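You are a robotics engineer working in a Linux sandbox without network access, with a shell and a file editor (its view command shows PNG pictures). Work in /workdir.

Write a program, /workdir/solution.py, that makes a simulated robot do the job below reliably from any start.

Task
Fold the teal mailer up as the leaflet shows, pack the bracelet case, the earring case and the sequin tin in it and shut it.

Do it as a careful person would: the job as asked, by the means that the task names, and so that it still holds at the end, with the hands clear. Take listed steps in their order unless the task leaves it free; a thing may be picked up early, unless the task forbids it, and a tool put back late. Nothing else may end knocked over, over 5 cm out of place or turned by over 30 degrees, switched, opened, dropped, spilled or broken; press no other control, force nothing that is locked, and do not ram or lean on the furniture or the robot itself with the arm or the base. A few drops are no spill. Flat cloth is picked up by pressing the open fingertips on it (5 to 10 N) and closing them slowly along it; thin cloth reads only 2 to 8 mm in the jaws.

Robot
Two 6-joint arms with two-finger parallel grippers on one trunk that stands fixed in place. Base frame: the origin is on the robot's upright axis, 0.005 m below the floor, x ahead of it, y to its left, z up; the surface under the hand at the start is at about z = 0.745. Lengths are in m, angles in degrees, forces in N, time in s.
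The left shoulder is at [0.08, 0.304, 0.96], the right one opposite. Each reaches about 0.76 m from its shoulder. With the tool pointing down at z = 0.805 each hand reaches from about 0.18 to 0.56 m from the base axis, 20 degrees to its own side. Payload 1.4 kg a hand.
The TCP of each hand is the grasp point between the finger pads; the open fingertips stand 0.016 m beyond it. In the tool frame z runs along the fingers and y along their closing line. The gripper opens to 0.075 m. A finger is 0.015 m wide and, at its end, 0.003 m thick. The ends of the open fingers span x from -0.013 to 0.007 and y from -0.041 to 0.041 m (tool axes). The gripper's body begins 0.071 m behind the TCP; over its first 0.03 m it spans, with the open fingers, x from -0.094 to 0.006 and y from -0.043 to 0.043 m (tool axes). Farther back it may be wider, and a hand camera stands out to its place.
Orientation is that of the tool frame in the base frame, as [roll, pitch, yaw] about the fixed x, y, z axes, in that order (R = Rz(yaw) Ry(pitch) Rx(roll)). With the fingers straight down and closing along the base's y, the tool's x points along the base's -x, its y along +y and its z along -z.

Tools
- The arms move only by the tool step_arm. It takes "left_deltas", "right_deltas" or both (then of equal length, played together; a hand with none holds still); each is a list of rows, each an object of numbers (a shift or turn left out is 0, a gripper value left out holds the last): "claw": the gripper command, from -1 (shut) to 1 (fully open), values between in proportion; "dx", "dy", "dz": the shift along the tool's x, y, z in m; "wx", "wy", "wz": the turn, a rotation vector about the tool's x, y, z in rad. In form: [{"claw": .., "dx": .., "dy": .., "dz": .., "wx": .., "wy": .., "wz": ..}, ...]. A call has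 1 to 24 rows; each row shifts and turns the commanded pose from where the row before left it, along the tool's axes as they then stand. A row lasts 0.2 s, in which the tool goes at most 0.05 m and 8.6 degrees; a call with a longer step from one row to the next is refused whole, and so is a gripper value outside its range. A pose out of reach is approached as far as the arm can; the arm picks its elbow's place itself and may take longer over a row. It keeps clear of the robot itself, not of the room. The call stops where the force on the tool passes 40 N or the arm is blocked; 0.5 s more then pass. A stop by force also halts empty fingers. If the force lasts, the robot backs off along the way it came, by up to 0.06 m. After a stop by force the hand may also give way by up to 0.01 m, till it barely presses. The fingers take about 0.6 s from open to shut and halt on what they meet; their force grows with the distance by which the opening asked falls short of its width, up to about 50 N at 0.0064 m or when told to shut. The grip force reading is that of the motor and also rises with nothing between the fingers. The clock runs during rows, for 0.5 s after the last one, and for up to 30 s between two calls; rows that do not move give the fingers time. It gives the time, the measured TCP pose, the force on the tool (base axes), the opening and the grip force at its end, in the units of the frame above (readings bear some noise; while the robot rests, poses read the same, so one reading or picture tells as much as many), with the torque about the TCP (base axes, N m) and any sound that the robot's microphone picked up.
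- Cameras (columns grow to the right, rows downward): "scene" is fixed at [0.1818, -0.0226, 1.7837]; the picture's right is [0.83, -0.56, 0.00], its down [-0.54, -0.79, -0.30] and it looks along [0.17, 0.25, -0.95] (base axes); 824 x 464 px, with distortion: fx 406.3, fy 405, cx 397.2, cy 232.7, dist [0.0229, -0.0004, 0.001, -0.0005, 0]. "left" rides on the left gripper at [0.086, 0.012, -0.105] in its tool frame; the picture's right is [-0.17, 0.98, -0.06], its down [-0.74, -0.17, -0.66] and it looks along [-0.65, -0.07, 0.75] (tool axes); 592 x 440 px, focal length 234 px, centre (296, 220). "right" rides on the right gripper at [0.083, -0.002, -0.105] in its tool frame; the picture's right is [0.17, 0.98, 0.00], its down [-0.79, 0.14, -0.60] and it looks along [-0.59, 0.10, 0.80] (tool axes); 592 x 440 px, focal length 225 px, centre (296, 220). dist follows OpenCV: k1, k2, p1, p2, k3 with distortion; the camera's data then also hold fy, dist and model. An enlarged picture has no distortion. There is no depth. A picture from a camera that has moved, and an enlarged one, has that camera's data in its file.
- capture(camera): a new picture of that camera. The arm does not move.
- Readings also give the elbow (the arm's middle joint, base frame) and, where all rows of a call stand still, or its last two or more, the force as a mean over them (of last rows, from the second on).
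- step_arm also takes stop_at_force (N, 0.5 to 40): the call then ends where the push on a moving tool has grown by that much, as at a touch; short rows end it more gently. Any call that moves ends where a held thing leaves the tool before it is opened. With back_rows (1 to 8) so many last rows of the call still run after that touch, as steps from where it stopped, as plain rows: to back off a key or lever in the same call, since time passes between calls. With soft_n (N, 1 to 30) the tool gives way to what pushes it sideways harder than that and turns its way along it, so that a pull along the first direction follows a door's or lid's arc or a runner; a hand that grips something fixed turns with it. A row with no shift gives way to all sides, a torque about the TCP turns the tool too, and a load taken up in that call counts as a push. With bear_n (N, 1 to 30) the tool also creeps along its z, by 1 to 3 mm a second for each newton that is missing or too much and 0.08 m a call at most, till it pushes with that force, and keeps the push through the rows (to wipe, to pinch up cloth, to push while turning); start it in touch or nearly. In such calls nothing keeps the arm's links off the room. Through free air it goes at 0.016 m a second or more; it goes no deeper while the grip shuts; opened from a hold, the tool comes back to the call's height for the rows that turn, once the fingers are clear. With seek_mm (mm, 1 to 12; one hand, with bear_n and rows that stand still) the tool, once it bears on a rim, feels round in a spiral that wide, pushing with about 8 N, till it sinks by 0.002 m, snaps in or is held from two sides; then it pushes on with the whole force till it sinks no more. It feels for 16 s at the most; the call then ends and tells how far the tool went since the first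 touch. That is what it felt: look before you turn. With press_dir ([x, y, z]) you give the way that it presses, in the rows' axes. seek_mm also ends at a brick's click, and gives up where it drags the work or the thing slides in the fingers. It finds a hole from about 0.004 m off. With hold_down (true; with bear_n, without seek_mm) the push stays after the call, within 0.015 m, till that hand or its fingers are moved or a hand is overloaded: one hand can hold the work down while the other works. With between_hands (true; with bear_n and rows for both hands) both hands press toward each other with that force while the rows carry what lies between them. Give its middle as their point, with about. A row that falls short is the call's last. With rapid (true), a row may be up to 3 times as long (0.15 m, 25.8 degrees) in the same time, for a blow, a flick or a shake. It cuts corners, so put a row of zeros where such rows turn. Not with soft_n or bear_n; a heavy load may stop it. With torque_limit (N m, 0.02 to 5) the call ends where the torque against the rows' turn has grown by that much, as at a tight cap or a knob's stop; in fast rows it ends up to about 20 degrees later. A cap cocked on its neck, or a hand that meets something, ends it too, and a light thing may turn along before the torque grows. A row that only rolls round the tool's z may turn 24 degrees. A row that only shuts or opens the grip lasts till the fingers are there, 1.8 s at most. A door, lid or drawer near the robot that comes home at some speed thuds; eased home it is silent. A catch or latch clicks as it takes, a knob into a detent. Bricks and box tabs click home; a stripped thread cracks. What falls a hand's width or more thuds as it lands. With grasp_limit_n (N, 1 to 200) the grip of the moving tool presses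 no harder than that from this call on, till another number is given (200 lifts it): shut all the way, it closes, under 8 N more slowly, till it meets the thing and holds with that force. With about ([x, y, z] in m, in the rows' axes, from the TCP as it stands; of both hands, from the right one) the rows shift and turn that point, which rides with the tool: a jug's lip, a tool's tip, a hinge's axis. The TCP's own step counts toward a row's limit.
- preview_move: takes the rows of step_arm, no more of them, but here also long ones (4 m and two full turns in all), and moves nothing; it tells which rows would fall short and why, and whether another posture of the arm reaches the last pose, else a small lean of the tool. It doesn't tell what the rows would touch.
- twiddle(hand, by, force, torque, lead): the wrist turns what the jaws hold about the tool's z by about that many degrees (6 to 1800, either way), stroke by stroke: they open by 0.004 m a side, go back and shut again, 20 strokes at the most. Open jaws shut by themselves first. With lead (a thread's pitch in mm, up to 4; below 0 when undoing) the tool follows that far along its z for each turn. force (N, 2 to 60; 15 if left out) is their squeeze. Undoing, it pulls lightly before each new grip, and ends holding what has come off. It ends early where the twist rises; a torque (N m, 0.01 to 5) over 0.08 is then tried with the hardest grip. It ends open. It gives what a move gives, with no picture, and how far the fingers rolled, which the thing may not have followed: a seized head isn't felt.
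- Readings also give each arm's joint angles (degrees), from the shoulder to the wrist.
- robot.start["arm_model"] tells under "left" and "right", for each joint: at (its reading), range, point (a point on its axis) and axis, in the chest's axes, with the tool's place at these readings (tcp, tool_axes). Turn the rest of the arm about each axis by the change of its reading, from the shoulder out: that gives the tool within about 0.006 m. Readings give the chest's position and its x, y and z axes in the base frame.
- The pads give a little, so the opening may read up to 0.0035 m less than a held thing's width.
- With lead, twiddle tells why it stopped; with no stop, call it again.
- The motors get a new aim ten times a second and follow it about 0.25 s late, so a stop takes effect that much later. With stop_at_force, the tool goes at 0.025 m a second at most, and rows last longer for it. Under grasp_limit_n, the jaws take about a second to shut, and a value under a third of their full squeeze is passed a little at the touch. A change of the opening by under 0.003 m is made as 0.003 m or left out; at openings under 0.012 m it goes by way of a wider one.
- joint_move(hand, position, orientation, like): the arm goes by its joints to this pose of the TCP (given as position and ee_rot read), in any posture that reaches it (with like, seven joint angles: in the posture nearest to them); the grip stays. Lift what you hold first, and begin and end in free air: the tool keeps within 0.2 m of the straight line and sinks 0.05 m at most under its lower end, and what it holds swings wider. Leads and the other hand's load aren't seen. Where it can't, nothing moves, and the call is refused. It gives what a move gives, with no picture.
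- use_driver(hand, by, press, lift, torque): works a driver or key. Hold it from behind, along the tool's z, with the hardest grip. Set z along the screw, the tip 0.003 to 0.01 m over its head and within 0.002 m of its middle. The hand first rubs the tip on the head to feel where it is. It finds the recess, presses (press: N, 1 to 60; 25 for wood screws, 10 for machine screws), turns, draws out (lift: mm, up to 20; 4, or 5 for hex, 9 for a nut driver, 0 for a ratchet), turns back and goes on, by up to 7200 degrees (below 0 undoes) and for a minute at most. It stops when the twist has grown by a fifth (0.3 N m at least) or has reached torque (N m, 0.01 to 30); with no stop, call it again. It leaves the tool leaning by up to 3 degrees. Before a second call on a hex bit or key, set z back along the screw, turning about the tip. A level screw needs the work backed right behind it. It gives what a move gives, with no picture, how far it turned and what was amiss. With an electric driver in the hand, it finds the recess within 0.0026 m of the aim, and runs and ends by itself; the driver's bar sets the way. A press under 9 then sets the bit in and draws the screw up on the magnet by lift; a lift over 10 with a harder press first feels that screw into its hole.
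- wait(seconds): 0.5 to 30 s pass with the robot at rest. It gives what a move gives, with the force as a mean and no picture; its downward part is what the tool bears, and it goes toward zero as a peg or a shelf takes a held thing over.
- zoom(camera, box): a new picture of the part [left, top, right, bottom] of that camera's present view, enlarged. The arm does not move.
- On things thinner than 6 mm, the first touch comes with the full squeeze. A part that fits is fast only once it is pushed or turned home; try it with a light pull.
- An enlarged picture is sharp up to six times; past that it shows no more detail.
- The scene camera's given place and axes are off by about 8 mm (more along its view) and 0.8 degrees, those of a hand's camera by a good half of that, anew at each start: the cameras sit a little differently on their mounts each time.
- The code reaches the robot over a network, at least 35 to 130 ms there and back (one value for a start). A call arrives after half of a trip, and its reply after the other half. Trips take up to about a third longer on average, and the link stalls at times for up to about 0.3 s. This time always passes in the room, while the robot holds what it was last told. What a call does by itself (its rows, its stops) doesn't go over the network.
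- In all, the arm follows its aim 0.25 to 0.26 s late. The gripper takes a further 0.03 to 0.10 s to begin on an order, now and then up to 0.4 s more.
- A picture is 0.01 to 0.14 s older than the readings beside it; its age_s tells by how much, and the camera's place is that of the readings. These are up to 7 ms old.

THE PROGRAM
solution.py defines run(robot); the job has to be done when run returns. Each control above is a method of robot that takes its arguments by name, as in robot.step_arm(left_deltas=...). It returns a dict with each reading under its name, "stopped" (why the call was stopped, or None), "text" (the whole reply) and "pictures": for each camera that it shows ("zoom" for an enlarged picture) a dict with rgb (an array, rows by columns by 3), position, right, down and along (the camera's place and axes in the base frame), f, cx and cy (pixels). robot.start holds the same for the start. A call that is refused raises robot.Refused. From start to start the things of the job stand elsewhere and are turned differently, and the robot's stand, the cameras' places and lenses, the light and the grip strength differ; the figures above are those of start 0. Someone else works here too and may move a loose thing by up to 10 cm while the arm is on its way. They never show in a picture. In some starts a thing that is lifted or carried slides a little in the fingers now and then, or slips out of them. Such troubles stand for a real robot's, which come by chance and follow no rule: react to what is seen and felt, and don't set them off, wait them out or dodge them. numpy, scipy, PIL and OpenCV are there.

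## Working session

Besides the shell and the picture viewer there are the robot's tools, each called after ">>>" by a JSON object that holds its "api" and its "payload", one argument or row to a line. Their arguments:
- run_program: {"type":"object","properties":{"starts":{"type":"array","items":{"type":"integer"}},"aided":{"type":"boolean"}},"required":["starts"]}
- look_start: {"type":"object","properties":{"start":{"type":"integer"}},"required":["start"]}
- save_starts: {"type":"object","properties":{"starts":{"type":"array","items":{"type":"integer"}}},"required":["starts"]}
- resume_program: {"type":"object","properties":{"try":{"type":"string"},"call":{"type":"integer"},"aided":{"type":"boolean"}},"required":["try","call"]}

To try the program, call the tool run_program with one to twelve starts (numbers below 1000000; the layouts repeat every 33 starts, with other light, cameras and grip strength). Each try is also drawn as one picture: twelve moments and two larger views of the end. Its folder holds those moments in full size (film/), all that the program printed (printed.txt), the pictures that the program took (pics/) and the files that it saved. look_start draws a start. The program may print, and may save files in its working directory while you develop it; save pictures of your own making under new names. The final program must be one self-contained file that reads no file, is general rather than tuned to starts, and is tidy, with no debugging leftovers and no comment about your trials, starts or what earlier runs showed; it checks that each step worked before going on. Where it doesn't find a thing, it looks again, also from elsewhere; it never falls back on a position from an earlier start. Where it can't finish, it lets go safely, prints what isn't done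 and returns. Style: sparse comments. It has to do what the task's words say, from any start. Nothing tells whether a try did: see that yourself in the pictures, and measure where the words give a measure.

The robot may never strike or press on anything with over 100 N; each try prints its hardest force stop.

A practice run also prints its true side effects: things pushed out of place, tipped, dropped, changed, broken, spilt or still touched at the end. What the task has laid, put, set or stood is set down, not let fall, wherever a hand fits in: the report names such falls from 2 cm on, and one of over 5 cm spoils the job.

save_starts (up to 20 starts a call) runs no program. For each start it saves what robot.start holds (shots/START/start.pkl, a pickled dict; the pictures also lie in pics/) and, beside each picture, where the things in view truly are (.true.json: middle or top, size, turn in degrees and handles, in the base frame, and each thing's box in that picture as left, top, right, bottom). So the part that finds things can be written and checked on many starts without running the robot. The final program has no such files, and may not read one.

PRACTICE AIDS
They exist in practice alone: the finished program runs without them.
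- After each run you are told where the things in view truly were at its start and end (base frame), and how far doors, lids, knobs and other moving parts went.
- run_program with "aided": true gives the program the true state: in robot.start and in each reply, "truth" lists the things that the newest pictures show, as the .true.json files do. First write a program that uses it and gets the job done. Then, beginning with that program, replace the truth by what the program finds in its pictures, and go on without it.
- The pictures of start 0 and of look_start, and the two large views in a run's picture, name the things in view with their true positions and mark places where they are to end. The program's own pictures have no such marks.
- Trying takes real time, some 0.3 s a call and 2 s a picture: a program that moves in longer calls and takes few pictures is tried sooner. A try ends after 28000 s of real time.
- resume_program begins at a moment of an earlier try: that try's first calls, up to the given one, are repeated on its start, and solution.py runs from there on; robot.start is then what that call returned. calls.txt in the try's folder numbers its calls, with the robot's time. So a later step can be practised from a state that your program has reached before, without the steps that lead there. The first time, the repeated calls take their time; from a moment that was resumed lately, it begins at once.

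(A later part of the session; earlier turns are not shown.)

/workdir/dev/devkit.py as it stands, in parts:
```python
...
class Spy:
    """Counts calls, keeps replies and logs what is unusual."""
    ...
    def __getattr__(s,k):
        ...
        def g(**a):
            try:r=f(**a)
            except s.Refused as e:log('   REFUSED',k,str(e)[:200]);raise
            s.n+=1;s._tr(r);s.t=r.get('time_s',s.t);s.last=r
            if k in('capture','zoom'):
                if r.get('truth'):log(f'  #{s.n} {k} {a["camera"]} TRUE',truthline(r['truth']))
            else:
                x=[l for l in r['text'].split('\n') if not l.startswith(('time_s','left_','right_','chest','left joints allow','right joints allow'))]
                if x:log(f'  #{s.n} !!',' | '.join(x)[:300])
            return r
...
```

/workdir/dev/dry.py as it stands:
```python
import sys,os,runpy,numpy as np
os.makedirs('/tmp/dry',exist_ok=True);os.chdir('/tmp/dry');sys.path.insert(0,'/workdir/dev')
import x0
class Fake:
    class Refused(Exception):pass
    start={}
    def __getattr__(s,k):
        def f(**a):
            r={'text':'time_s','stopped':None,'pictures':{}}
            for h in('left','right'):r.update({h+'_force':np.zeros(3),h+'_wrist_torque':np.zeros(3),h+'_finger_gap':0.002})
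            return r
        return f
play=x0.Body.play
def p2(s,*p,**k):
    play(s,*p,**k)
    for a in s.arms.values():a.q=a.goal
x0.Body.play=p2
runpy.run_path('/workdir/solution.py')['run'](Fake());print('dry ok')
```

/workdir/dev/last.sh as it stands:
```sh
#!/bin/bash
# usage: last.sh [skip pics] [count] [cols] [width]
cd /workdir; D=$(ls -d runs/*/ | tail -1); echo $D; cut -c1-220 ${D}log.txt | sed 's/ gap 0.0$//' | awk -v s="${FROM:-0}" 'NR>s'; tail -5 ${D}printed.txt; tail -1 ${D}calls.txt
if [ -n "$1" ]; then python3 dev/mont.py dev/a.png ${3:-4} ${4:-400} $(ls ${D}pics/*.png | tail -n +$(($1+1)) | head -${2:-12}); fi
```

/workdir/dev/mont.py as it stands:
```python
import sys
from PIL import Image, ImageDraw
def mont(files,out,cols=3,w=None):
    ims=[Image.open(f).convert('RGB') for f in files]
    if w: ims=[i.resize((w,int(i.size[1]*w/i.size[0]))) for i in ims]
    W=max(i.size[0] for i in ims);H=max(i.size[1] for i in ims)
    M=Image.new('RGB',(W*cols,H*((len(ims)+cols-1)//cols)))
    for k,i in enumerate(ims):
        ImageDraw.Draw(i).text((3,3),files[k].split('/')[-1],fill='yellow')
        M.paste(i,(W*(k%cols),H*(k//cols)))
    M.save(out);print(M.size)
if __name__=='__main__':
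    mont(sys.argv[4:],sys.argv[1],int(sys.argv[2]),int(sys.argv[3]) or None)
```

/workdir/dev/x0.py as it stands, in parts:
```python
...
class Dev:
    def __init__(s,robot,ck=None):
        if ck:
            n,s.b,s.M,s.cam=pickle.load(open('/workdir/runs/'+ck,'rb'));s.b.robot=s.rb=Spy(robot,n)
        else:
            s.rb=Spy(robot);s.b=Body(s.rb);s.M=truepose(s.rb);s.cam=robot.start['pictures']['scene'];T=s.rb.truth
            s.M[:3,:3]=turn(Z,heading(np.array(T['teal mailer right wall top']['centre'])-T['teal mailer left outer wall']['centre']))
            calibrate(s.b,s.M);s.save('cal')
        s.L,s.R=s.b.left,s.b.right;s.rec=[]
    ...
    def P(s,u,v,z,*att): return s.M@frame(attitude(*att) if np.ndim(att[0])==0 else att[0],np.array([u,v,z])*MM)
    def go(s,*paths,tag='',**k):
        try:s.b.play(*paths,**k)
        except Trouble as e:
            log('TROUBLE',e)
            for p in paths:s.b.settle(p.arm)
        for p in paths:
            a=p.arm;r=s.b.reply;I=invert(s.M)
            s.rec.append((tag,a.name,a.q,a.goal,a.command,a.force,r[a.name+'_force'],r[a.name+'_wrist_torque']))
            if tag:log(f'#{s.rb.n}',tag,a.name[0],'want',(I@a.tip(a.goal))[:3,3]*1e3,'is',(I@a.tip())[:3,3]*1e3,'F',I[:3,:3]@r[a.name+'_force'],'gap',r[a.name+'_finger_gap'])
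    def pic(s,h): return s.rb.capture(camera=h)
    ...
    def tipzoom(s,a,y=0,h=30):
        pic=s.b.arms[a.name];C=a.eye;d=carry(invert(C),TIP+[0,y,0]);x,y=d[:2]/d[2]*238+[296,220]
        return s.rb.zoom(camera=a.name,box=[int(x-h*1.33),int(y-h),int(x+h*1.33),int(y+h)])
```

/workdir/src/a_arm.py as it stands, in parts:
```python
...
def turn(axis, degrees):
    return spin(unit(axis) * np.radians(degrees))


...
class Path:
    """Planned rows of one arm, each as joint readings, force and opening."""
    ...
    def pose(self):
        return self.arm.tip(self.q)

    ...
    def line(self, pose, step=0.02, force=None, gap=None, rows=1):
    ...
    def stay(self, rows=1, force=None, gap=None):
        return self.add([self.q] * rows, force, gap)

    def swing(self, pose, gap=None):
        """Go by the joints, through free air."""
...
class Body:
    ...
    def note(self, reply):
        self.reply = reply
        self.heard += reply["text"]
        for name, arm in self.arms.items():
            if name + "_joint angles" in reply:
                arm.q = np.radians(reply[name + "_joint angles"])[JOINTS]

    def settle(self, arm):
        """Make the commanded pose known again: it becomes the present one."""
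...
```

>>> {"api": "resume_program", "payload": {
  "try": "010_start22",
  "call": 25,
  "aided": true
}}

```text
start 22: the program ran to its end; ended at 85 s after 27 calls; force stops 0; side effects: none; picture: runs/016_start22/film.png
truly, at the start (base frame, m): teal mailer middle [0.428, 0.252, 0.741], turned -101.0 degrees; bracelet case middle [0.55, -0.058, 0.757], turned 6.0 degrees; teal mailer inside top [0.432, 0.252, 0.743], turned -101.0 degrees; earring case middle [0.449, -0.055, 0.757], turned 164.0 degrees; sequin tin middle [0.362, -0.089, 0.757], turned 165.0 degrees; teal mailer right front ear middle [0.316, 0.149, 0.741], turned to -0.0 degrees (shut 90.0, open 0.0); teal mailer front wall middle [0.337, 0.269, 0.741], turned to 0.0 degrees (shut 90.0, open 0.0); teal mailer right outer wall middle [0.404, 0.125, 0.741], turned to 0.0 degrees (shut 90.0, open 0.0); teal mailer right wall top middle [0.398, 0.09, 0.741], turned to 0.0 degrees (shut 90.0, open 0.0); teal mailer right inner wall middle [0.392, 0.057, 0.741], turned to 0.0 degrees (shut 90.0, open 0.0); order board middle [0.484, -0.077, 0.744], turned -92.0 degrees; teal mailer right back ear middle [0.496, 0.115, 0.741], turned to 0.0 degrees (shut 90.0, open 0.0); teal mailer back wall middle [0.52, 0.235, 0.741], turned to -0.0 degrees (shut 90.0, open 0.0); teal mailer left front ear middle [0.36, 0.39, 0.741], turned to -0.0 degrees (shut 90.0, open 0.0); teal mailer left outer wall middle [0.452, 0.38, 0.741], turned to 0.0 degrees (shut 90.0, open 0.0); teal mailer left wall top middle [0.458, 0.415, 0.741], turned to 0.0 degrees (shut 90.0, open 0.0)
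truly, at the end (base frame, m): teal mailer middle [0.425, 0.254, 0.741], turned -100.0 degrees; bracelet case middle [0.55, -0.058, 0.757], turned 6.0 degrees; teal mailer inside top [0.429, 0.253, 0.743], turned -100.0 degrees; earring case middle [0.449, -0.055, 0.757], turned 164.0 degrees; sequin tin middle [0.362, -0.089, 0.757], turned 165.0 degrees; teal mailer front wall middle [0.334, 0.271, 0.743], turned to 2.8 degrees (shut 90.0, open 0.0); teal mailer left front ear middle [0.357, 0.391, 0.743], turned to 0.0 degrees (shut 90.0, open 0.0); teal mailer left outer wall middle [0.449, 0.382, 0.741], turned to 0.1 degrees (shut 90.0, open 0.0); teal mailer left wall top middle [0.455, 0.416, 0.742], turned to -0.0 degrees (shut 90.0, open 0.0); teal mailer right front ear middle [0.313, 0.15, 0.743], turned to 0.1 degrees (shut 90.0, open 0.0); teal mailer back wall middle [0.517, 0.237, 0.741], turned to -0.2 degrees (shut 90.0, open 0.0); teal mailer left inner wall middle [0.461, 0.45, 0.742], turned to 0.0 degrees (shut 90.0, open 0.0); teal mailer right outer wall middle [0.402, 0.126, 0.741], turned to 0.1 degrees (shut 90.0, open 0.0); teal mailer left back ear middle [0.537, 0.358, 0.741], turned to 0.0 degrees (shut 90.0, open 0.0); teal mailer right wall top middle [0.395, 0.092, 0.741], turned to 0.0 degrees (shut 90.0, open 0.0); teal mailer right back ear middle [0.493, 0.117, 0.741], turned to 0.0 degrees (shut 90.0, open 0.0)
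truly, parts that move: teal mailer right front ear turns from 90 (shut) to 0 (open) degrees: -0 at the start, -0 to 0.1 on the way, 0.1 at the end; teal mailer front wall turns from 90 (shut) to 0 (open) degrees: 0 at the start, 0 to 19.4 on the way, 2.8 at the end; teal mailer right outer wall turns from 90 (shut) to 0 (open) degrees: 0 at the start, 0 to 0.1 on the way, 0.1 at the end; teal mailer right wall top turns from 90 (shut) to 0 (open) degrees: 0 at the start, 0 to 0 on the way, 0 at the end; teal mailer right inner wall turns from 90 (shut) to 0 (open) degrees: 0 at the start, 0 to 0 on the way, 0 at the end; teal mailer right back ear turns from 90 (shut) to 0 (open) degrees: 0 at the start, 0 to 0 on the way, 0 at the end; teal mailer back wall turns from 90 (shut) to 0 (open) degrees: -0 at the start, -0.6 to -0 on the way, -0.2 at the end; teal mailer left front ear turns from 90 (shut) to 0 (open) degrees: -0 at the start, -0 to -0 on the way, 0 at the end
```

```bash
cd /workdir && dev/last.sh 0 9 3 400
```

```text
runs/016_start22/
== None
#26 down l want [-40.  -88.5   0.4] is [-37.6 -91.6   0.7] F [-0.4  2.  13.9] gap 0.0748
#27 pinch l want [-40.  -88.5   0.4] is [-37.4 -92.    0.6] F [ 0.9 -0.8 17.3] gap 0.0684
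#28 roll l want [-40.  -86.8  10.8] is [-38.9 -91.   13.3] F [ 0.7 -4.4  7. ] gap 0.0676
  #29 zoom left TRUE [0.427, 0.253, 0.741] y-100.0 t0 F=19
#30 roll l want [-40.  -81.9  21.5] is [-38.  -84.   26.2] F [ 0.7 -3.3  8.8] gap 0.0667
  #31 zoom left TRUE [0.427, 0.253, 0.741] y-100.0 t0 F=3
#32 open l want [-40.  -81.9  21.5] is [-39.1 -87.6  30. ] F [-0.3  0.7  1.1] gap 0.0748
#33 up l want [-40.  -93.2  92.8] is [-38.9 -94.   91.5] F [-0.5  4.6 -0.2] gap 0.0748
  #34 capture left TRUE [0.427, 0.253, 0.741] y-100.0 t0 F=3
== 4
#35 down l want [-40.  -88.5   0.4] is [-39.3 -91.2   1.1] F [ 1.7  2.8 15.2] gap 0.0748
#36 pinch l want [-40.  -88.5   0.4] is [-39.2 -91.6   0.7] F [ 1.3 -0.2 14.8] gap 0.0693
#37 roll l want [-40.  -86.8  10.8] is [-38.  -84.4   9.9] F [0.2 1.8 6.5] gap 0.0432
  #38 zoom left TRUE [0.423, 0.254, 0.741] y-100.0 t0 F=4
#39 roll l want [-40.  -81.9  21.5] is [-38.  -79.8  12.6] F [-0.8 -5.1  5.6] gap 0.0186
  #40 zoom left TRUE [0.419, 0.255, 0.741] y-100.0 t0 F=4
#41 open l want [-40.  -81.9  21.5] is [ -37.2 -100.9   30.2] F [ 0.4 -1.5  7.8] gap 0.0742
#42 up l want [-40.  -93.2  92.8] is [-37.6 -90.8  91.5] F [-0.2  2.9  0.3] gap 0.0745
  #43 capture left TRUE [0.42, 0.255, 0.741] y-100.0 t0 F=4
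== 8
#44 down l want [-40.  -88.5   0.4] is [-38.4 -92.1   3.4] F [ 2.1 -0.5 18.2] gap 0.0745
#45 pinch l want [-40.  -88.5   0.4] is [ -38.7 -102.7    2.1] F [ 2.9 -2.  18.4] gap 0.0484
#46 roll l want [-40.  -86.8  10.8] is [-37.6 -97.2   9.1] F [ 0.5 -3.7  7.8] gap 0.031
  #47 zoom left TRUE [0.42, 0.255, 0.742] y-100.0 t0 F=1
#48 roll l want [-40.  -81.9  21.5] is [-37.4 -87.4  11. ] F [-0.7 -5.2  1.5] gap 0.0055
  #49 zoom left TRUE [0.417, 0.256, 0.741] y-100.0 t0 F=3
#50 open l want [-40.  -81.9  21.5] is [ -37.7 -110.8   32.1] F [0.2 1.  6.4] gap 0.0745
#51 up l want [-40.  -93.2  92.8] is [-38.9 -94.   91.5] F [ 0.2  3.4 -0.1] gap 0.0751
  #52 capture left TRUE [0.425, 0.254, 0.741] y-100.0 t0 F=3
52 84.9 s capture
(1200, 891)
```

View /workdir/dev/a.png

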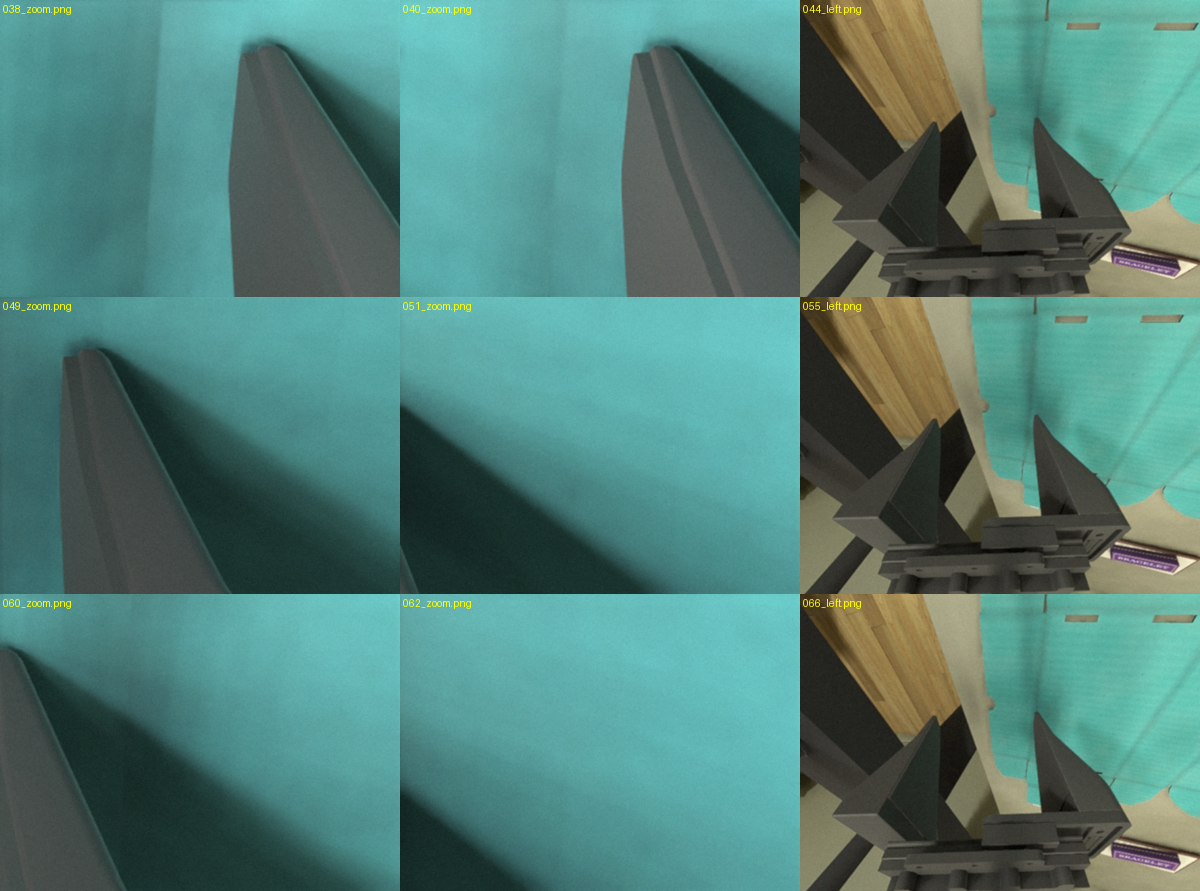

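```bash
cd /workdir && cat > solution.py <<'EOF'
import sys;sys.path.insert(0,'/workdir/dev')
from x0 import *
def run(robot):
    d=Dev(robot,'010_start22/cal.pkl');L,R=d.L,d.R
    F=lambda *f:d.M[:3,:3]@f
    U=-40
    def PB(v,z,lean,gap):
        T=d.P(U,v,z,180,0,lean);y=T[:3,1]*np.sign(T[:3,1]@d.M[:3,1]);T[:3,3]-=y*gap/2;return T
    d.go(Path(L).swing(PB(-51,40,-2.5,.075),gap=.075).line(PB(-51,6,-2.5,.075),.01).line(PB(-51,2,-2.5,.075),.003).stay(2,force=F(0,0,-12)),tag='down')
    d.go(Path(L).stay(4,gap=.0665),tag='pinch');d.tipzoom(L,-.033,20)
    d.go(Path(L).line(PB(-54,2,35,.068),rows=8),tag='roll');d.tipzoom(L,-.033,20)
    d.go(Path(L).stay(3,gap=.06),tag='more');d.pic('left')
    d.go(Path(L).stay(3,gap=.075),tag='open')
    d.go(Path(L).line(PB(-58,80,20,.075),rows=3,force=F(0,0,0)),tag='up');d.pic('left')
    att=(0,32,0)
    d.go(Path(R).swing(d.P(88,15,40,*att),gap=.06).line(d.P(88,15,3,*att),.01).stay(2,force=F(0,0,-18)),tag='hold')
    att=(180,-5,-10);U=-50
    d.go(Path(L).line(d.P(U,-145,60,*att),gap=0).line(d.P(U,-145,6,*att),.01),tag='down')
    d.go(Path(L).line(d.P(U,-120,6,*att),.005),tag='under');d.pic('left')
    d.go(Path(L).line(d.P(U,-100,25,*att),.005),tag='under');d.pic('left')
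    for v in(-80,-65,-50,-35):
        d.go(Path(L).line(d.P(U,v,35,*att),.008),tag='push');d.pic('left')
        d.go(Path(L).line(d.P(U,-120,25,*att),.015));d.pic('left')
    robot.wait(seconds=20);d.pic('left')
EOF
python3 dev/dry.py
```

```text
dry ok
```

>>> {"api": "resume_program", "payload": {
  "try": "010_start22",
  "call": 25,
  "aided": true
}}

```text
start 22: the program ran to its end; ended at 100 s after 34 calls; force stops 0; side effects: mailer is still touched; picture: runs/017_start22/film.png
truly, at the start (base frame, m): teal mailer middle [0.428, 0.252, 0.741], turned -101.0 degrees; bracelet case middle [0.55, -0.058, 0.757], turned 6.0 degrees; teal mailer inside top [0.432, 0.252, 0.743], turned -101.0 degrees; earring case middle [0.449, -0.055, 0.757], turned 164.0 degrees; sequin tin middle [0.362, -0.089, 0.757], turned 165.0 degrees; teal mailer right front ear middle [0.316, 0.149, 0.741], turned to -0.0 degrees (shut 90.0, open 0.0); teal mailer front wall middle [0.337, 0.269, 0.741], turned to 0.0 degrees (shut 90.0, open 0.0); teal mailer right outer wall middle [0.404, 0.125, 0.741], turned to 0.0 degrees (shut 90.0, open 0.0); teal mailer right wall top middle [0.398, 0.09, 0.741], turned to 0.0 degrees (shut 90.0, open 0.0); teal mailer right inner wall middle [0.392, 0.057, 0.741], turned to 0.0 degrees (shut 90.0, open 0.0); order board middle [0.484, -0.077, 0.744], turned -92.0 degrees; teal mailer right back ear middle [0.496, 0.115, 0.741], turned to 0.0 degrees (shut 90.0, open 0.0); teal mailer back wall middle [0.52, 0.235, 0.741], turned to -0.0 degrees (shut 90.0, open 0.0); teal mailer left front ear middle [0.36, 0.39, 0.741], turned to -0.0 degrees (shut 90.0, open 0.0); teal mailer left outer wall middle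 [0.452, 0.38, 0.741], turned to 0.0 degrees (shut 90.0, open 0.0); teal mailer left wall top middle [0.458, 0.415, 0.741], turned to 0.0 degrees (shut 90.0, open 0.0)
truly, at the end (base frame, m): teal mailer middle [0.427, 0.253, 0.741], turned -100.0 degrees; bracelet case middle [0.55, -0.058, 0.757], turned 6.0 degrees; teal mailer inside top [0.431, 0.252, 0.743], turned -100.0 degrees; earring case middle [0.449, -0.055, 0.757], turned 164.0 degrees; sequin tin middle [0.362, -0.089, 0.757], turned 165.0 degrees; teal mailer right outer wall middle [0.403, 0.125, 0.741], turned to 0.1 degrees (shut 90.0, open 0.0); teal mailer front wall middle [0.336, 0.27, 0.745], turned to 6.0 degrees (shut 90.0, open 0.0); teal mailer right wall top middle [0.397, 0.091, 0.741], turned to -0.0 degrees (shut 90.0, open 0.0); teal mailer right back ear middle [0.495, 0.116, 0.741], turned to 0.1 degrees (shut 90.0, open 0.0); teal mailer left front ear middle [0.359, 0.39, 0.744], turned to 0.0 degrees (shut 90.0, open 0.0); teal mailer right inner wall middle [0.391, 0.057, 0.741], turned to -0.0 degrees (shut 90.0, open 0.0); teal mailer right front ear middle [0.315, 0.149, 0.744], turned to 0.0 degrees (shut 90.0, open 0.0); teal mailer back wall middle [0.519, 0.236, 0.741], turned to -0.0 degrees (shut 90.0, open 0.0); teal mailer left outer wall middle [0.45, 0.381, 0.741], turned to 0.0 degrees (shut 90.0, open 0.0); teal mailer right lid wing middle [0.589, 0.111, 0.741], turned to 0.0 degrees (shut 90.0, open 0.0); teal mailer left wall top middle [0.457, 0.415, 0.741], turned to -0.0 degrees (shut 90.0, open 0.0)
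truly, parts that move: teal mailer right front ear turns from 90 (shut) to 0 (open) degrees: -0 at the start, -0 to -0 on the way, 0 at the end; teal mailer front wall turns from 90 (shut) to 0 (open) degrees: 0 at the start, 0 to 6 on the way, 6 at the end; teal mailer right outer wall turns from 90 (shut) to 0 (open) degrees: 0 at the start, 0 to 0.1 on the way, 0.1 at the end; teal mailer right wall top turns from 90 (shut) to 0 (open) degrees: 0 at the start, 0 to 0 on the way, -0 at the end; teal mailer right inner wall turns from 90 (shut) to 0 (open) degrees: 0 at the start, 0 to 0 on the way, -0 at the end; teal mailer right back ear turns from 90 (shut) to 0 (open) degrees: 0 at the start, 0 to 0.1 on the way, 0.1 at the end; teal mailer back wall turns from 90 (shut) to 0 (open) degrees: -0 at the start, -0 to -0 on the way, -0 at the end; teal mailer left front ear turns from 90 (shut) to 0 (open) degrees: -0 at the start, -0 to -0 on the way, 0 at the end
```

```bash
cd /workdir && dev/last.sh 0 9 3 400
```

```text
runs/017_start22/
#26 down l want [-40.  -88.5   0.4] is [-37.4 -91.8   0.8] F [-1.   1.9 15. ] gap 0.0748
#27 pinch l want [-40.  -88.5   0.4] is [-38.4 -91.9   0.3] F [ 0.9 -2.  16.6] gap 0.0684
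  #28 zoom left TRUE [0.427, 0.253, 0.741] y-100.0 t0
#29 roll l want [-40.  -81.9  21.5] is [-38.  -83.5  25.8] F [-0.9 -2.   9.4] gap 0.0664
  #30 zoom left TRUE [0.427, 0.253, 0.741] y-100.0 t0 F=4
#31 more l want [-40.  -81.9  21.5] is [-37.7 -82.8  23.6] F [ 0.3 -1.2  8.6] gap 0.0592
  #32 capture left TRUE [0.427, 0.253, 0.741] y-100.0 t0 F=4
#33 open l want [-40.  -81.9  21.5] is [-37.9 -88.1  28.6] F [ 0.5 -0.2 10.8] gap 0.0745
#34 up l want [-40.  -93.2  92.8] is [-39.6 -91.9  91.7] F [ 0.6  1.7 -1. ] gap 0.0751
  #35 capture left TRUE [0.427, 0.253, 0.741] y-100.0 t0 F=4
#36 hold r want [88. 15.  3.] is [83.2 13.2  2. ] F [ 3.7 -0.7 20.5] gap 0.0597
#37 down l want [ -50. -145.    6.] is [ -48.6 -147.2    4.5] F [-0.9  0.4  1.7]
#38 under l want [ -50. -120.    6.] is [ -49.1 -127.3    3.4] F [-0.5 -3.   0.7]
  #39 capture left TRUE [0.427, 0.253, 0.741] y-100.0 t0 F=4
#40 under l want [ -50. -100.   25.] is [-52.  -99.5  26. ] F [-1.1 -1.3 -1.7]
  #41 capture left TRUE [0.427, 0.253, 0.741] y-100.0 t0 F=6
#42 push l want [-50. -80.  35.] is [-50.9 -80.2  34.4] F [-0.9 -2.1 -0.2]
  #43 capture left TRUE [0.427, 0.253, 0.741] y-100.0 t0 F=6
  #45 capture left TRUE [0.427, 0.253, 0.741] y-100.0 t0 F=6
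#46 push l want [-50. -65.  35.] is [-50.9 -64.5  34.3] F [-0.8 -2.4  0.5]
  #47 capture left TRUE [0.427, 0.253, 0.741] y-100.0 t0 F=6
  #49 capture left TRUE [0.427, 0.253, 0.741] y-100.0 t0 F=6
#50 push l want [-50. -50.  35.] is [-50.5 -49.8  34.8] F [-0.1 -3.9  0.8]
  #51 capture left TRUE [0.427, 0.253, 0.741] y-100.0 t0 F=6
  #53 capture left TRUE [0.427, 0.253, 0.741] y-100.0 t0 F=6
#54 push l want [-50. -35.  35.] is [-51.  -35.7  33.8] F [ 0.2 -4.2  1.4]
  #55 capture left TRUE [0.427, 0.253, 0.741] y-100.0 t0 F=6
  #57 capture left TRUE [0.427, 0.253, 0.741] y-100.0 t0 F=6
  #58 capture left TRUE [0.427, 0.253, 0.741] y-100.0 t0 F=6
59 99.9 s capture
(1200, 891)
```

View /workdir/dev/a.png

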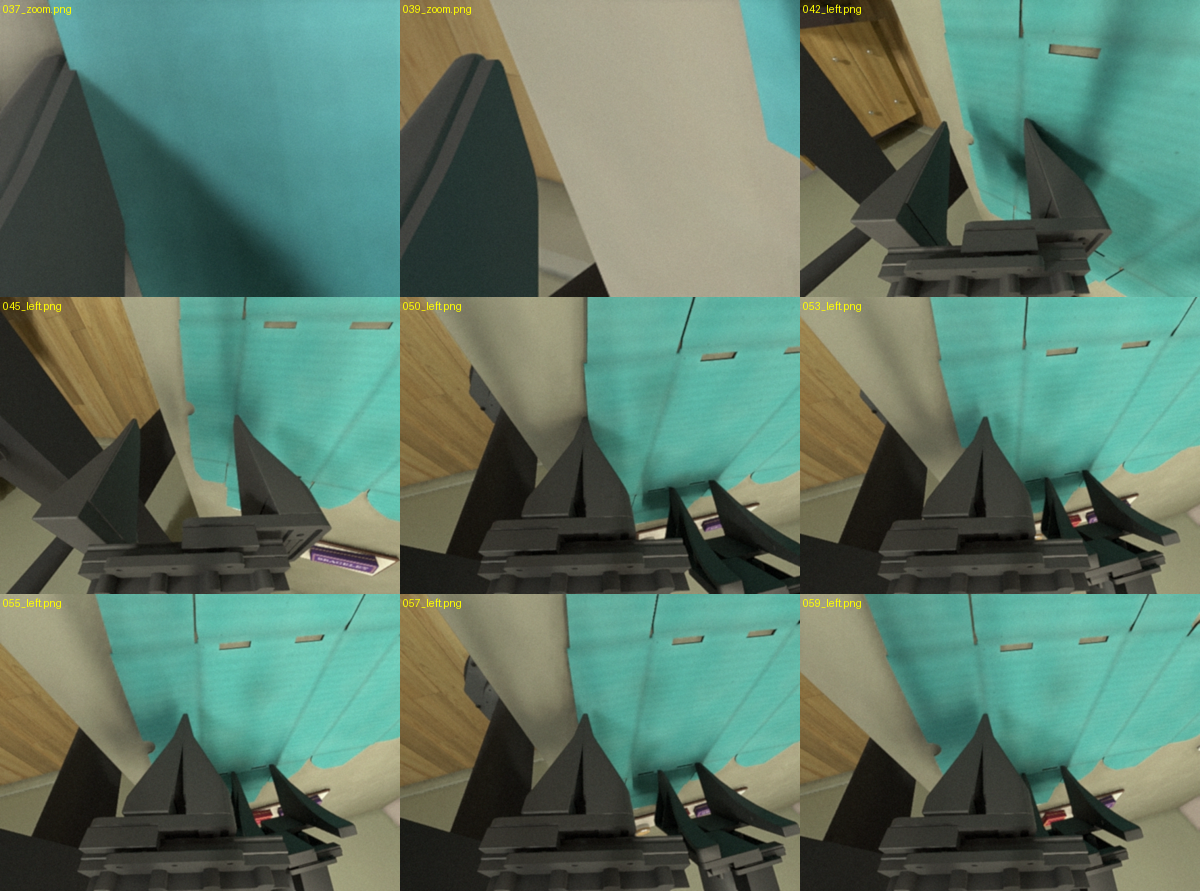

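```bash
cd /workdir && python3 - <<'EOF'
s=open('dev/x0.py').read()
s=s.replace("def __init__(s,robot,ck=None):","def __init__(s,robot,ck=None,at=None):")
s=s.replace("s.b.robot=s.rb=Spy(robot,n)\n","s.b.robot=s.rb=Spy(robot,at or n)\n            if at and robot.start:\n                s.b.note(robot.start)\n                for a in s.b.arms.values():s.b.settle(a);a.gap=robot.start[a.name+'_finger_gap']\n")
s+='''    def track(s):
        t=s.rb.truth.get('teal mailer')
        if t:s.M[:2,3]=t['centre'][:2];s.M[:3,:3]=turn(Z,t['yaw'])
'''
open('dev/x0.py','w').write(s)
EOF
cat > solution.py <<'EOF'
import sys;sys.path.insert(0,'/workdir/dev')
from x0 import *
def run(robot):
    d=Dev(robot,'010_start22/cal.pkl',34);L,R=d.L,d.R
    F=lambda *f:d.M[:3,:3]@f
    U=-40
    d.pic('left');d.track()
    def PB(v,z,lean,gap):
        T=d.P(U,v,z,180,0,lean);y=T[:3,1]*np.sign(T[:3,1]@d.M[:3,1]);T[:3,3]-=y*gap/2;return T
    d.go(Path(L).swing(PB(-51,40,-2.5,.075),gap=.075).line(PB(-51,6,-2.5,.075),.01).line(PB(-51,2,-2.5,.075),.003).stay(2,force=F(0,0,-12)),tag='down')
    d.go(Path(L).stay(4,gap=.0665),tag='pinch');d.tipzoom(L,-.033,20)
    for a in(10,20,30,40):
        d.go(Path(L).line(PB(-54,2,a,.068),rows=3),tag='roll');d.tipzoom(L,-.033,20)
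    d.go(Path(L).stay(3,gap=.075),tag='open')
    d.go(Path(L).line(PB(-58,80,20,.075),rows=3,force=F(0,0,0)),tag='up');d.pic('left')
    att=(0,32,0)
    d.go(Path(R).swing(d.P(88,15,40,*att),gap=.06).line(d.P(88,15,3,*att),.01).stay(2,force=F(0,0,-18)),tag='hold')
    att=(180,-5,-18);U=-50
    d.go(Path(L).line(d.P(U,-140,50,*att),gap=0).line(d.P(U,-140,5,*att),.01),tag='down')
    d.go(Path(L).line(d.P(U,-112,5,*att),.005),tag='under');d.tipzoom(L)
    d.go(Path(L).line(d.P(U,-100,18,*att),.005),tag='under');d.tipzoom(L)
    d.go(Path(L).line(d.P(U,-85,35,*att),.005),tag='under');d.tipzoom(L)
    for v in(-80,-65,-50,-35):
        d.go(Path(L).line(d.P(U,v,35,*att),.008),tag='push');d.pic('left')
        d.go(Path(L).line(d.P(U,-120,25,*att),.015));d.pic('left')
    robot.wait(seconds=20);d.pic('left')
EOF
python3 dev/dry.py
```

```text
dry ok
```

>>> {"api": "resume_program", "payload": {
  "try": "017_start22",
  "call": 34,
  "aided": true
}}

```text
start 22: the program ran to its end; ended at 117 s after 44 calls; force stops 1, the hardest at 72 N; side effects: none; picture: runs/018_start22/film.png
truly, at the start (base frame, m): teal mailer middle [0.428, 0.252, 0.741], turned -101.0 degrees; bracelet case middle [0.55, -0.058, 0.757], turned 6.0 degrees; teal mailer inside top [0.432, 0.252, 0.743], turned -101.0 degrees; earring case middle [0.449, -0.055, 0.757], turned 164.0 degrees; sequin tin middle [0.362, -0.089, 0.757], turned 165.0 degrees; teal mailer right front ear middle [0.316, 0.149, 0.741], turned to -0.0 degrees (shut 90.0, open 0.0); teal mailer front wall middle [0.337, 0.269, 0.741], turned to 0.0 degrees (shut 90.0, open 0.0); teal mailer right outer wall middle [0.404, 0.125, 0.741], turned to 0.0 degrees (shut 90.0, open 0.0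); teal mailer right wall top middle [0.398, 0.09, 0.741], turned to 0.0 degrees (shut 90.0, open 0.0); teal mailer right inner wall middle [0.392, 0.057, 0.741], turned to 0.0 degrees (shut 90.0, open 0.0); order board middle [0.484, -0.077, 0.744], turned -92.0 degrees; teal mailer right back ear middle [0.496, 0.115, 0.741], turned to 0.0 degrees (shut 90.0, open 0.0); teal mailer back wall middle [0.52, 0.235, 0.741], turned to -0.0 degrees (shut 90.0, open 0.0); teal mailer left front ear middle [0.36, 0.39, 0.741], turned to -0.0 degrees (shut 90.0, open 0.0); teal mailer left outer wall middle [0.452, 0.38, 0.741], turned to 0.0 degrees (shut 90.0, open 0.0); teal mailer left wall top middle [0.458, 0.415, 0.741], turned to 0.0 degrees (shut 90.0, open 0.0)
truly, at the end (base frame, m): teal mailer middle [0.431, 0.253, 0.741], turned -101.0 degrees; bracelet case middle [0.55, -0.058, 0.757], turned 6.0 degrees; teal mailer inside top [0.434, 0.253, 0.743], turned -101.0 degrees; earring case middle [0.449, -0.055, 0.757], turned 164.0 degrees; sequin tin middle [0.362, -0.089, 0.757], turned 165.0 degrees; teal mailer right outer wall middle [0.406, 0.126, 0.741], turned to 0.1 degrees (shut 90.0, open 0.0); teal mailer right wall top middle [0.399, 0.092, 0.741], turned to -0.0 degrees (shut 90.0, open 0.0); teal mailer left front ear middle [0.364, 0.391, 0.745], turned to 0.0 degrees (shut 90.0, open 0.0); teal mailer front wall middle [0.34, 0.271, 0.745], turned to 6.5 degrees (shut 90.0, open 0.0); teal mailer right back ear middle [0.497, 0.116, 0.741], turned to 0.0 degrees (shut 90.0, open 0.0); teal mailer right inner wall middle [0.392, 0.058, 0.742], turned to -0.0 degrees (shut 90.0, open 0.0); teal mailer right front ear middle [0.317, 0.151,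 0.745], turned to 0.0 degrees (shut 90.0, open 0.0); teal mailer back wall middle [0.522, 0.236, 0.741], turned to 0.1 degrees (shut 90.0, open 0.0); teal mailer left outer wall middle [0.456, 0.381, 0.741], turned to 0.0 degrees (shut 90.0, open 0.0); teal mailer right lid wing middle [0.591, 0.109, 0.741], turned to 0.0 degrees (shut 90.0, open 0.0); teal mailer left wall top middle [0.462, 0.415, 0.741], turned to -0.0 degrees (shut 90.0, open 0.0)
truly, parts that move: teal mailer right front ear turns from 90 (shut) to 0 (open) degrees: -0 at the start, -0 to -0 on the way, 0 at the end; teal mailer front wall turns from 90 (shut) to 0 (open) degrees: 0 at the start, 0 to 6.6 on the way, 6.5 at the end; teal mailer right outer wall turns from 90 (shut) to 0 (open) degrees: 0 at the start, 0 to 0.3 on the way, 0.1 at the end; teal mailer right wall top turns from 90 (shut) to 0 (open) degrees: 0 at the start, 0 to 0 on the way, -0 at the end; teal mailer right inner wall turns from 90 (shut) to 0 (open) degrees: 0 at the start, 0 to 0 on the way, -0 at the end; teal mailer right back ear turns from 90 (shut) to 0 (open) degrees: 0 at the start, 0 to 0 on the way, 0 at the end; teal mailer back wall turns from 90 (shut) to 0 (open) degrees: -0 at the start, -0 to 0.1 on the way, 0.1 at the end; teal mailer left front ear turns from 90 (shut) to 0 (open) degrees: -0 at the start, -0 to -0 on the way, 0 at the end
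```

```bash
cd /workdir && dev/last.sh 1 12 4 320
```

```text
runs/018_start22/
  #37 capture left TRUE [0.427, 0.253, 0.741] y-100.0 t0 F=4
#38 down l want [-40.  -88.5   0.4] is [-38.9 -92.7   0.6] F [ 1.2  0.4 17. ] gap 0.0748
#39 pinch l want [-40.  -88.5   0.4] is [-39.2 -93.1   0.6] F [ 1.4 -1.7 16.3] gap 0.0673
  #40 zoom left TRUE [0.425, 0.253, 0.741] y-100.0 t0 F=4
#41 roll l want [-40.  -87.5   7.9] is [-38.5 -92.1   9.2] F [ 0.9 -3.7 11.8] gap 0.0667
  #42 zoom left TRUE [0.425, 0.253, 0.741] y-100.0 t0 F=7
#43 roll l want [-40.  -86.   13.6] is [-38.1 -90.7  16.2] F [ 0.2 -2.8 10.2] gap 0.0667
  #44 zoom left TRUE [0.425, 0.253, 0.741] y-100.0 t0 F=7
#45 roll l want [-40.  -83.4  19. ] is [-39.1 -88.   22.6] F [ 0.9 -3.9 11.6] gap 0.0664
  #46 zoom left TRUE [0.425, 0.253, 0.741] y-100.0 t0 F=7
#47 roll l want [-40.  -80.   23.9] is [-38.1 -83.   28.7] F [-0.3 -2.   9.7] gap 0.0664
  #48 zoom left TRUE [0.425, 0.253, 0.741] y-100.0 t0 F=7
#49 open l want [-40.  -80.   23.9] is [-38.7 -86.4  33.3] F [-0.6 -1.2  2.5] gap 0.0748
#50 up l want [-40.  -93.2  92.8] is [-38.  -93.6  90.7] F [ 0.3  2.6 -0.2] gap 0.0748
  #51 capture left TRUE [0.425, 0.253, 0.741] y-100.0 t0 F=7
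  #52 !! stops so far: 1, the hardest at 72 N | stopped in row 22 (right hand): the force on the tool passed its limit at 72 N (the readings are from after the stop); the commanded pose is now the measured one
TROUBLE stopped in row 22 (right hand): the force on the tool passed its limit at 72 N (the readings are from after the stop); the commanded pose is now the measured one
  #53 !! stops so far: 1, the hardest at 72 N
#53 hold r want [78.  16.5  8.2] is [78.  16.5  8.2] F [-1.6  0.8 -0.6] gap 0.06
  #54 !! stops so far: 1, the hardest at 72 N
#54 down l want [ -50. -140.    5.] is [ -64.4 -152.    -0.3] F [ 2.9 -3.2  9.8]
  #55 !! stops so far: 1, the hardest at 72 N
#55 under l want [ -50. -112.    5.] is [ -64.1 -150.9   -0.9] F [  6.6 -11.9  28.1]
  #56 zoom left TRUE [0.426, 0.254, 0.741] y-100.0 t0 F=7
  #57 !! stops so far: 1, the hardest at 72 N
#57 under l want [ -50. -100.   18.] is [ -67.6 -107.7   14.1] F [-0.2 -1.1 -1.8]
  #58 zoom left TRUE [0.431, 0.253, 0.741] y-101.0 t0 F=6
  #59 !! stops so far: 1, the hardest at 72 N
#59 under l want [-50. -85.  35.] is [-66.7 -90.9  30. ] F [ 0.5 -1.9 -2.2]
  #60 zoom left TRUE [0.431, 0.253, 0.741] y-101.0 t0 F=6
  #61 !! stops so far: 1, the hardest at 72 N
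#61 push l want [-50. -80.  35.] is [-66.4 -87.6  28.9] F [-0.7 -4.6  1.6]
  #62 capture left TRUE [0.431, 0.253, 0.741] y-101.0 t0 F=6
  #63 !! stops so far: 1, the hardest at 72 N
  #64 capture left TRUE [0.431, 0.253, 0.741] y-101.0 t0 F=6
  #65 !! stops so far: 1, the hardest at 72 N
#65 push l want [-50. -65.  35.] is [-65.2 -71.5  27.4] F [ 0.3 -3.3  0.8]
  #66 capture left TRUE [0.431, 0.253, 0.741] y-101.0 t0 F=6
  #67 !! stops so far: 1, the hardest at 72 N
  #68 capture left TRUE [0.431, 0.253, 0.741] y-101.0 t0 F=6
  #69 !! stops so far: 1, the hardest at 72 N
#69 push l want [-50. -50.  35.] is [-65.5 -56.5  27.3] F [-0.1 -4.4  1.5]
  #70 capture left TRUE [0.431, 0.253, 0.741] y-101.0 t0 F=6
  #71 !! stops so far: 1, the hardest at 72 N
  #72 capture left TRUE [0.431, 0.253, 0.741] y-101.0 t0 F=6
  #73 !! stops so far: 1, the hardest at 72 N
#73 push l want [-50. -35.  35.] is [-66.  -41.1  27.7] F [ 0.3 -3.4  1.2]
  #74 capture left TRUE [0.431, 0.253, 0.741] y-101.0 t0 F=6
  #75 !! stops so far: 1, the hardest at 72 N
  #76 capture left TRUE [0.431, 0.253, 0.741] y-101.0 t0 F=6
  #77 capture left TRUE [0.431, 0.253, 0.741] y-101.0 t0 F=6
78 117.3 s capture
(1280, 711)
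```

```bash
cd /workdir && sed -i "s/'left joints allow','right joints allow'/'left joints allow','right joints allow','stops so far'/" dev/devkit.py && sed -i 's/for p in paths:s.b.settle(p.arm)/for a in s.b.arms.values():s.b.settle(a)/; s/.gap.,r\[a.name+._finger_gap.\])/"g",round(r[a.name+"_finger_gap"]*1e3,1),r.get(a.name+"_finger_force"))/' dev/x0.py
cat > solution.py <<'EOF'
import sys;sys.path.insert(0,'/workdir/dev')
from x0 import *
def run(robot):
    d=Dev(robot,'010_start22/cal.pkl');L,R=d.L,d.R
    F=lambda *f:d.M[:3,:3]@f
    U=-40
    def PB(v,z,lean,gap):
        T=d.P(U,v,z,180,0,lean);y=T[:3,1]*np.sign(T[:3,1]@d.M[:3,1]);T[:3,3]-=y*gap/2;return T
    for lim in(5,7):
        d.go(Path(L).swing(PB(-51,40,-2.5,.075),gap=.075).line(PB(-51,6,-2.5,.075),.01).line(PB(-51,2,-2.5,.075),.003).stay(1).stay(3,force=F(0,0,-14)),tag='down',grasp_limit_n=200)
        d.go(Path(L).stay(4,gap=.0655),tag='pinch')
        d.go(Path(L).stay(4,gap=.058),tag='pinch',grasp_limit_n=lim)
        for a in(10,20,30,40):
            d.go(Path(L).line(PB(-54,2,a,.068),rows=3),tag='roll');d.tipzoom(L,-.033,20)
        d.go(Path(L).stay(3,gap=.075),tag='open')
        d.go(Path(L).line(PB(-58,80,20,.075),rows=3,force=F(0,0,0)),tag='up');d.pic('left');d.track()
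        if d.rb.truth.get('teal mailer front wall',{'now':0})['now']>11:break
    att=(0,32,0)
    d.go(Path(R).swing(d.P(88,15,40,*att),gap=.06).line(d.P(88,15,10,*att),.01).line(d.P(88,15,2,*att),.003).stay(1).stay(4,force=F(0,0,-18)),tag='hold')
    att=(180,-5,-18);U=-50
    d.go(Path(L).line(d.P(U,-140,50,*att),gap=0).line(d.P(U,-140,5,*att),.01),tag='down')
    d.go(Path(L).line(d.P(U,-112,5,*att),.005),tag='under');d.tipzoom(L)
    d.go(Path(L).line(d.P(U,-100,14,*att),.005),tag='under');d.tipzoom(L)
    d.go(Path(L).line(d.P(U,-85,25,*att),.005),tag='under');d.tipzoom(L)
    for v in(-80,-65,-50,-35):
        d.go(Path(L).line(d.P(U,v,35,*att),.008),tag='push');d.pic('left')
        d.go(Path(L).line(d.P(U,-120,15,*att),.015));d.pic('left')
    robot.wait(seconds=20);d.pic('left')
EOF
python3 dev/dry.py
```

```text
dry ok
```

>>> {"api": "resume_program", "payload": {
  "try": "010_start22",
  "call": 25,
  "aided": true
}}

```text
start 22: the program ran to its end; ended at 134 s after 57 calls; force stops 1, the hardest at 69 N; side effects: none; picture: runs/019_start22/film.png
truly, at the start (base frame, m): teal mailer middle [0.428, 0.252, 0.741], turned -101.0 degrees; bracelet case middle [0.55, -0.058, 0.757], turned 6.0 degrees; teal mailer inside top [0.432, 0.252, 0.743], turned -101.0 degrees; earring case middle [0.449, -0.055, 0.757], turned 164.0 degrees; sequin tin middle [0.362, -0.089, 0.757], turned 165.0 degrees; teal mailer right front ear middle [0.316, 0.149, 0.741], turned to -0.0 degrees (shut 90.0, open 0.0); teal mailer front wall middle [0.337, 0.269, 0.741], turned to 0.0 degrees (shut 90.0, open 0.0); teal mailer right outer wall middle [0.404, 0.125, 0.741], turned to 0.0 degrees (shut 90.0, open 0.0); teal mailer right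 wall top middle [0.398, 0.09, 0.741], turned to 0.0 degrees (shut 90.0, open 0.0); teal mailer right inner wall middle [0.392, 0.057, 0.741], turned to 0.0 degrees (shut 90.0, open 0.0); order board middle [0.484, -0.077, 0.744], turned -92.0 degrees; teal mailer right back ear middle [0.496, 0.115, 0.741], turned to 0.0 degrees (shut 90.0, open 0.0); teal mailer back wall middle [0.52, 0.235, 0.741], turned to -0.0 degrees (shut 90.0, open 0.0); teal mailer left front ear middle [0.36, 0.39, 0.741], turned to -0.0 degrees (shut 90.0, open 0.0); teal mailer left outer wall middle [0.452, 0.38, 0.741], turned to 0.0 degrees (shut 90.0, open 0.0); teal mailer left wall top middle [0.458, 0.415, 0.741], turned to 0.0 degrees (shut 90.0, open 0.0)
truly, at the end (base frame, m): teal mailer middle [0.426, 0.253, 0.741], turned -100.0 degrees; bracelet case middle [0.55, -0.058, 0.757], turned 6.0 degrees; teal mailer inside top [0.43, 0.253, 0.743], turned -100.0 degrees; earring case middle [0.449, -0.055, 0.757], turned 164.0 degrees; sequin tin middle [0.362, -0.089, 0.757], turned 165.0 degrees; teal mailer right outer wall middle [0.403, 0.126, 0.741], turned to 0.1 degrees (shut 90.0, open 0.0); teal mailer front wall middle [0.335, 0.27, 0.742], turned to 0.8 degrees (shut 90.0, open 0.0); teal mailer right wall top middle [0.397, 0.091, 0.741], turned to 0.0 degrees (shut 90.0, open 0.0); teal mailer right back ear middle [0.495, 0.117, 0.741], turned to 0.0 degrees (shut 90.0, open 0.0); teal mailer left front ear middle [0.358, 0.39, 0.742], turned to 0.0 degrees (shut 90.0, open 0.0); teal mailer right inner wall middle [0.391, 0.057, 0.741], turned to 0.0 degrees (shut 90.0, open 0.0); teal mailer back wall middle [0.518, 0.237, 0.741], turned to 0.1 degrees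 (shut 90.0, open 0.0); teal mailer right front ear middle [0.314, 0.149, 0.742], turned to 0.0 degrees (shut 90.0, open 0.0); teal mailer left outer wall middle [0.449, 0.381, 0.741], turned to 0.0 degrees (shut 90.0, open 0.0); teal mailer right lid wing middle [0.589, 0.112, 0.741], turned to 0.0 degrees (shut 90.0, open 0.0); teal mailer left wall top middle [0.456, 0.416, 0.741], turned to -0.0 degrees (shut 90.0, open 0.0)
truly, parts that move: teal mailer right front ear turns from 90 (shut) to 0 (open) degrees: -0 at the start, -0 to -0 on the way, 0 at the end; teal mailer front wall turns from 90 (shut) to 0 (open) degrees: 0 at the start, 0 to 14.2 on the way, 0.8 at the end; teal mailer right outer wall turns from 90 (shut) to 0 (open) degrees: 0 at the start, 0 to 0.1 on the way, 0.1 at the end; teal mailer right wall top turns from 90 (shut) to 0 (open) degrees: 0 at the start, 0 to 0 on the way, 0 at the end; teal mailer right inner wall turns from 90 (shut) to 0 (open) degrees: 0 at the start, 0 to 0 on the way, 0 at the end; teal mailer right back ear turns from 90 (shut) to 0 (open) degrees: 0 at the start, 0 to 0 on the way, 0 at the end; teal mailer back wall turns from 90 (shut) to 0 (open) degrees: -0 at the start, -0 to 0.1 on the way, 0.1 at the end; teal mailer left front ear turns from 90 (shut) to 0 (open) degrees: -0 at the start, -0 to -0 on the way, 0 at the end
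```

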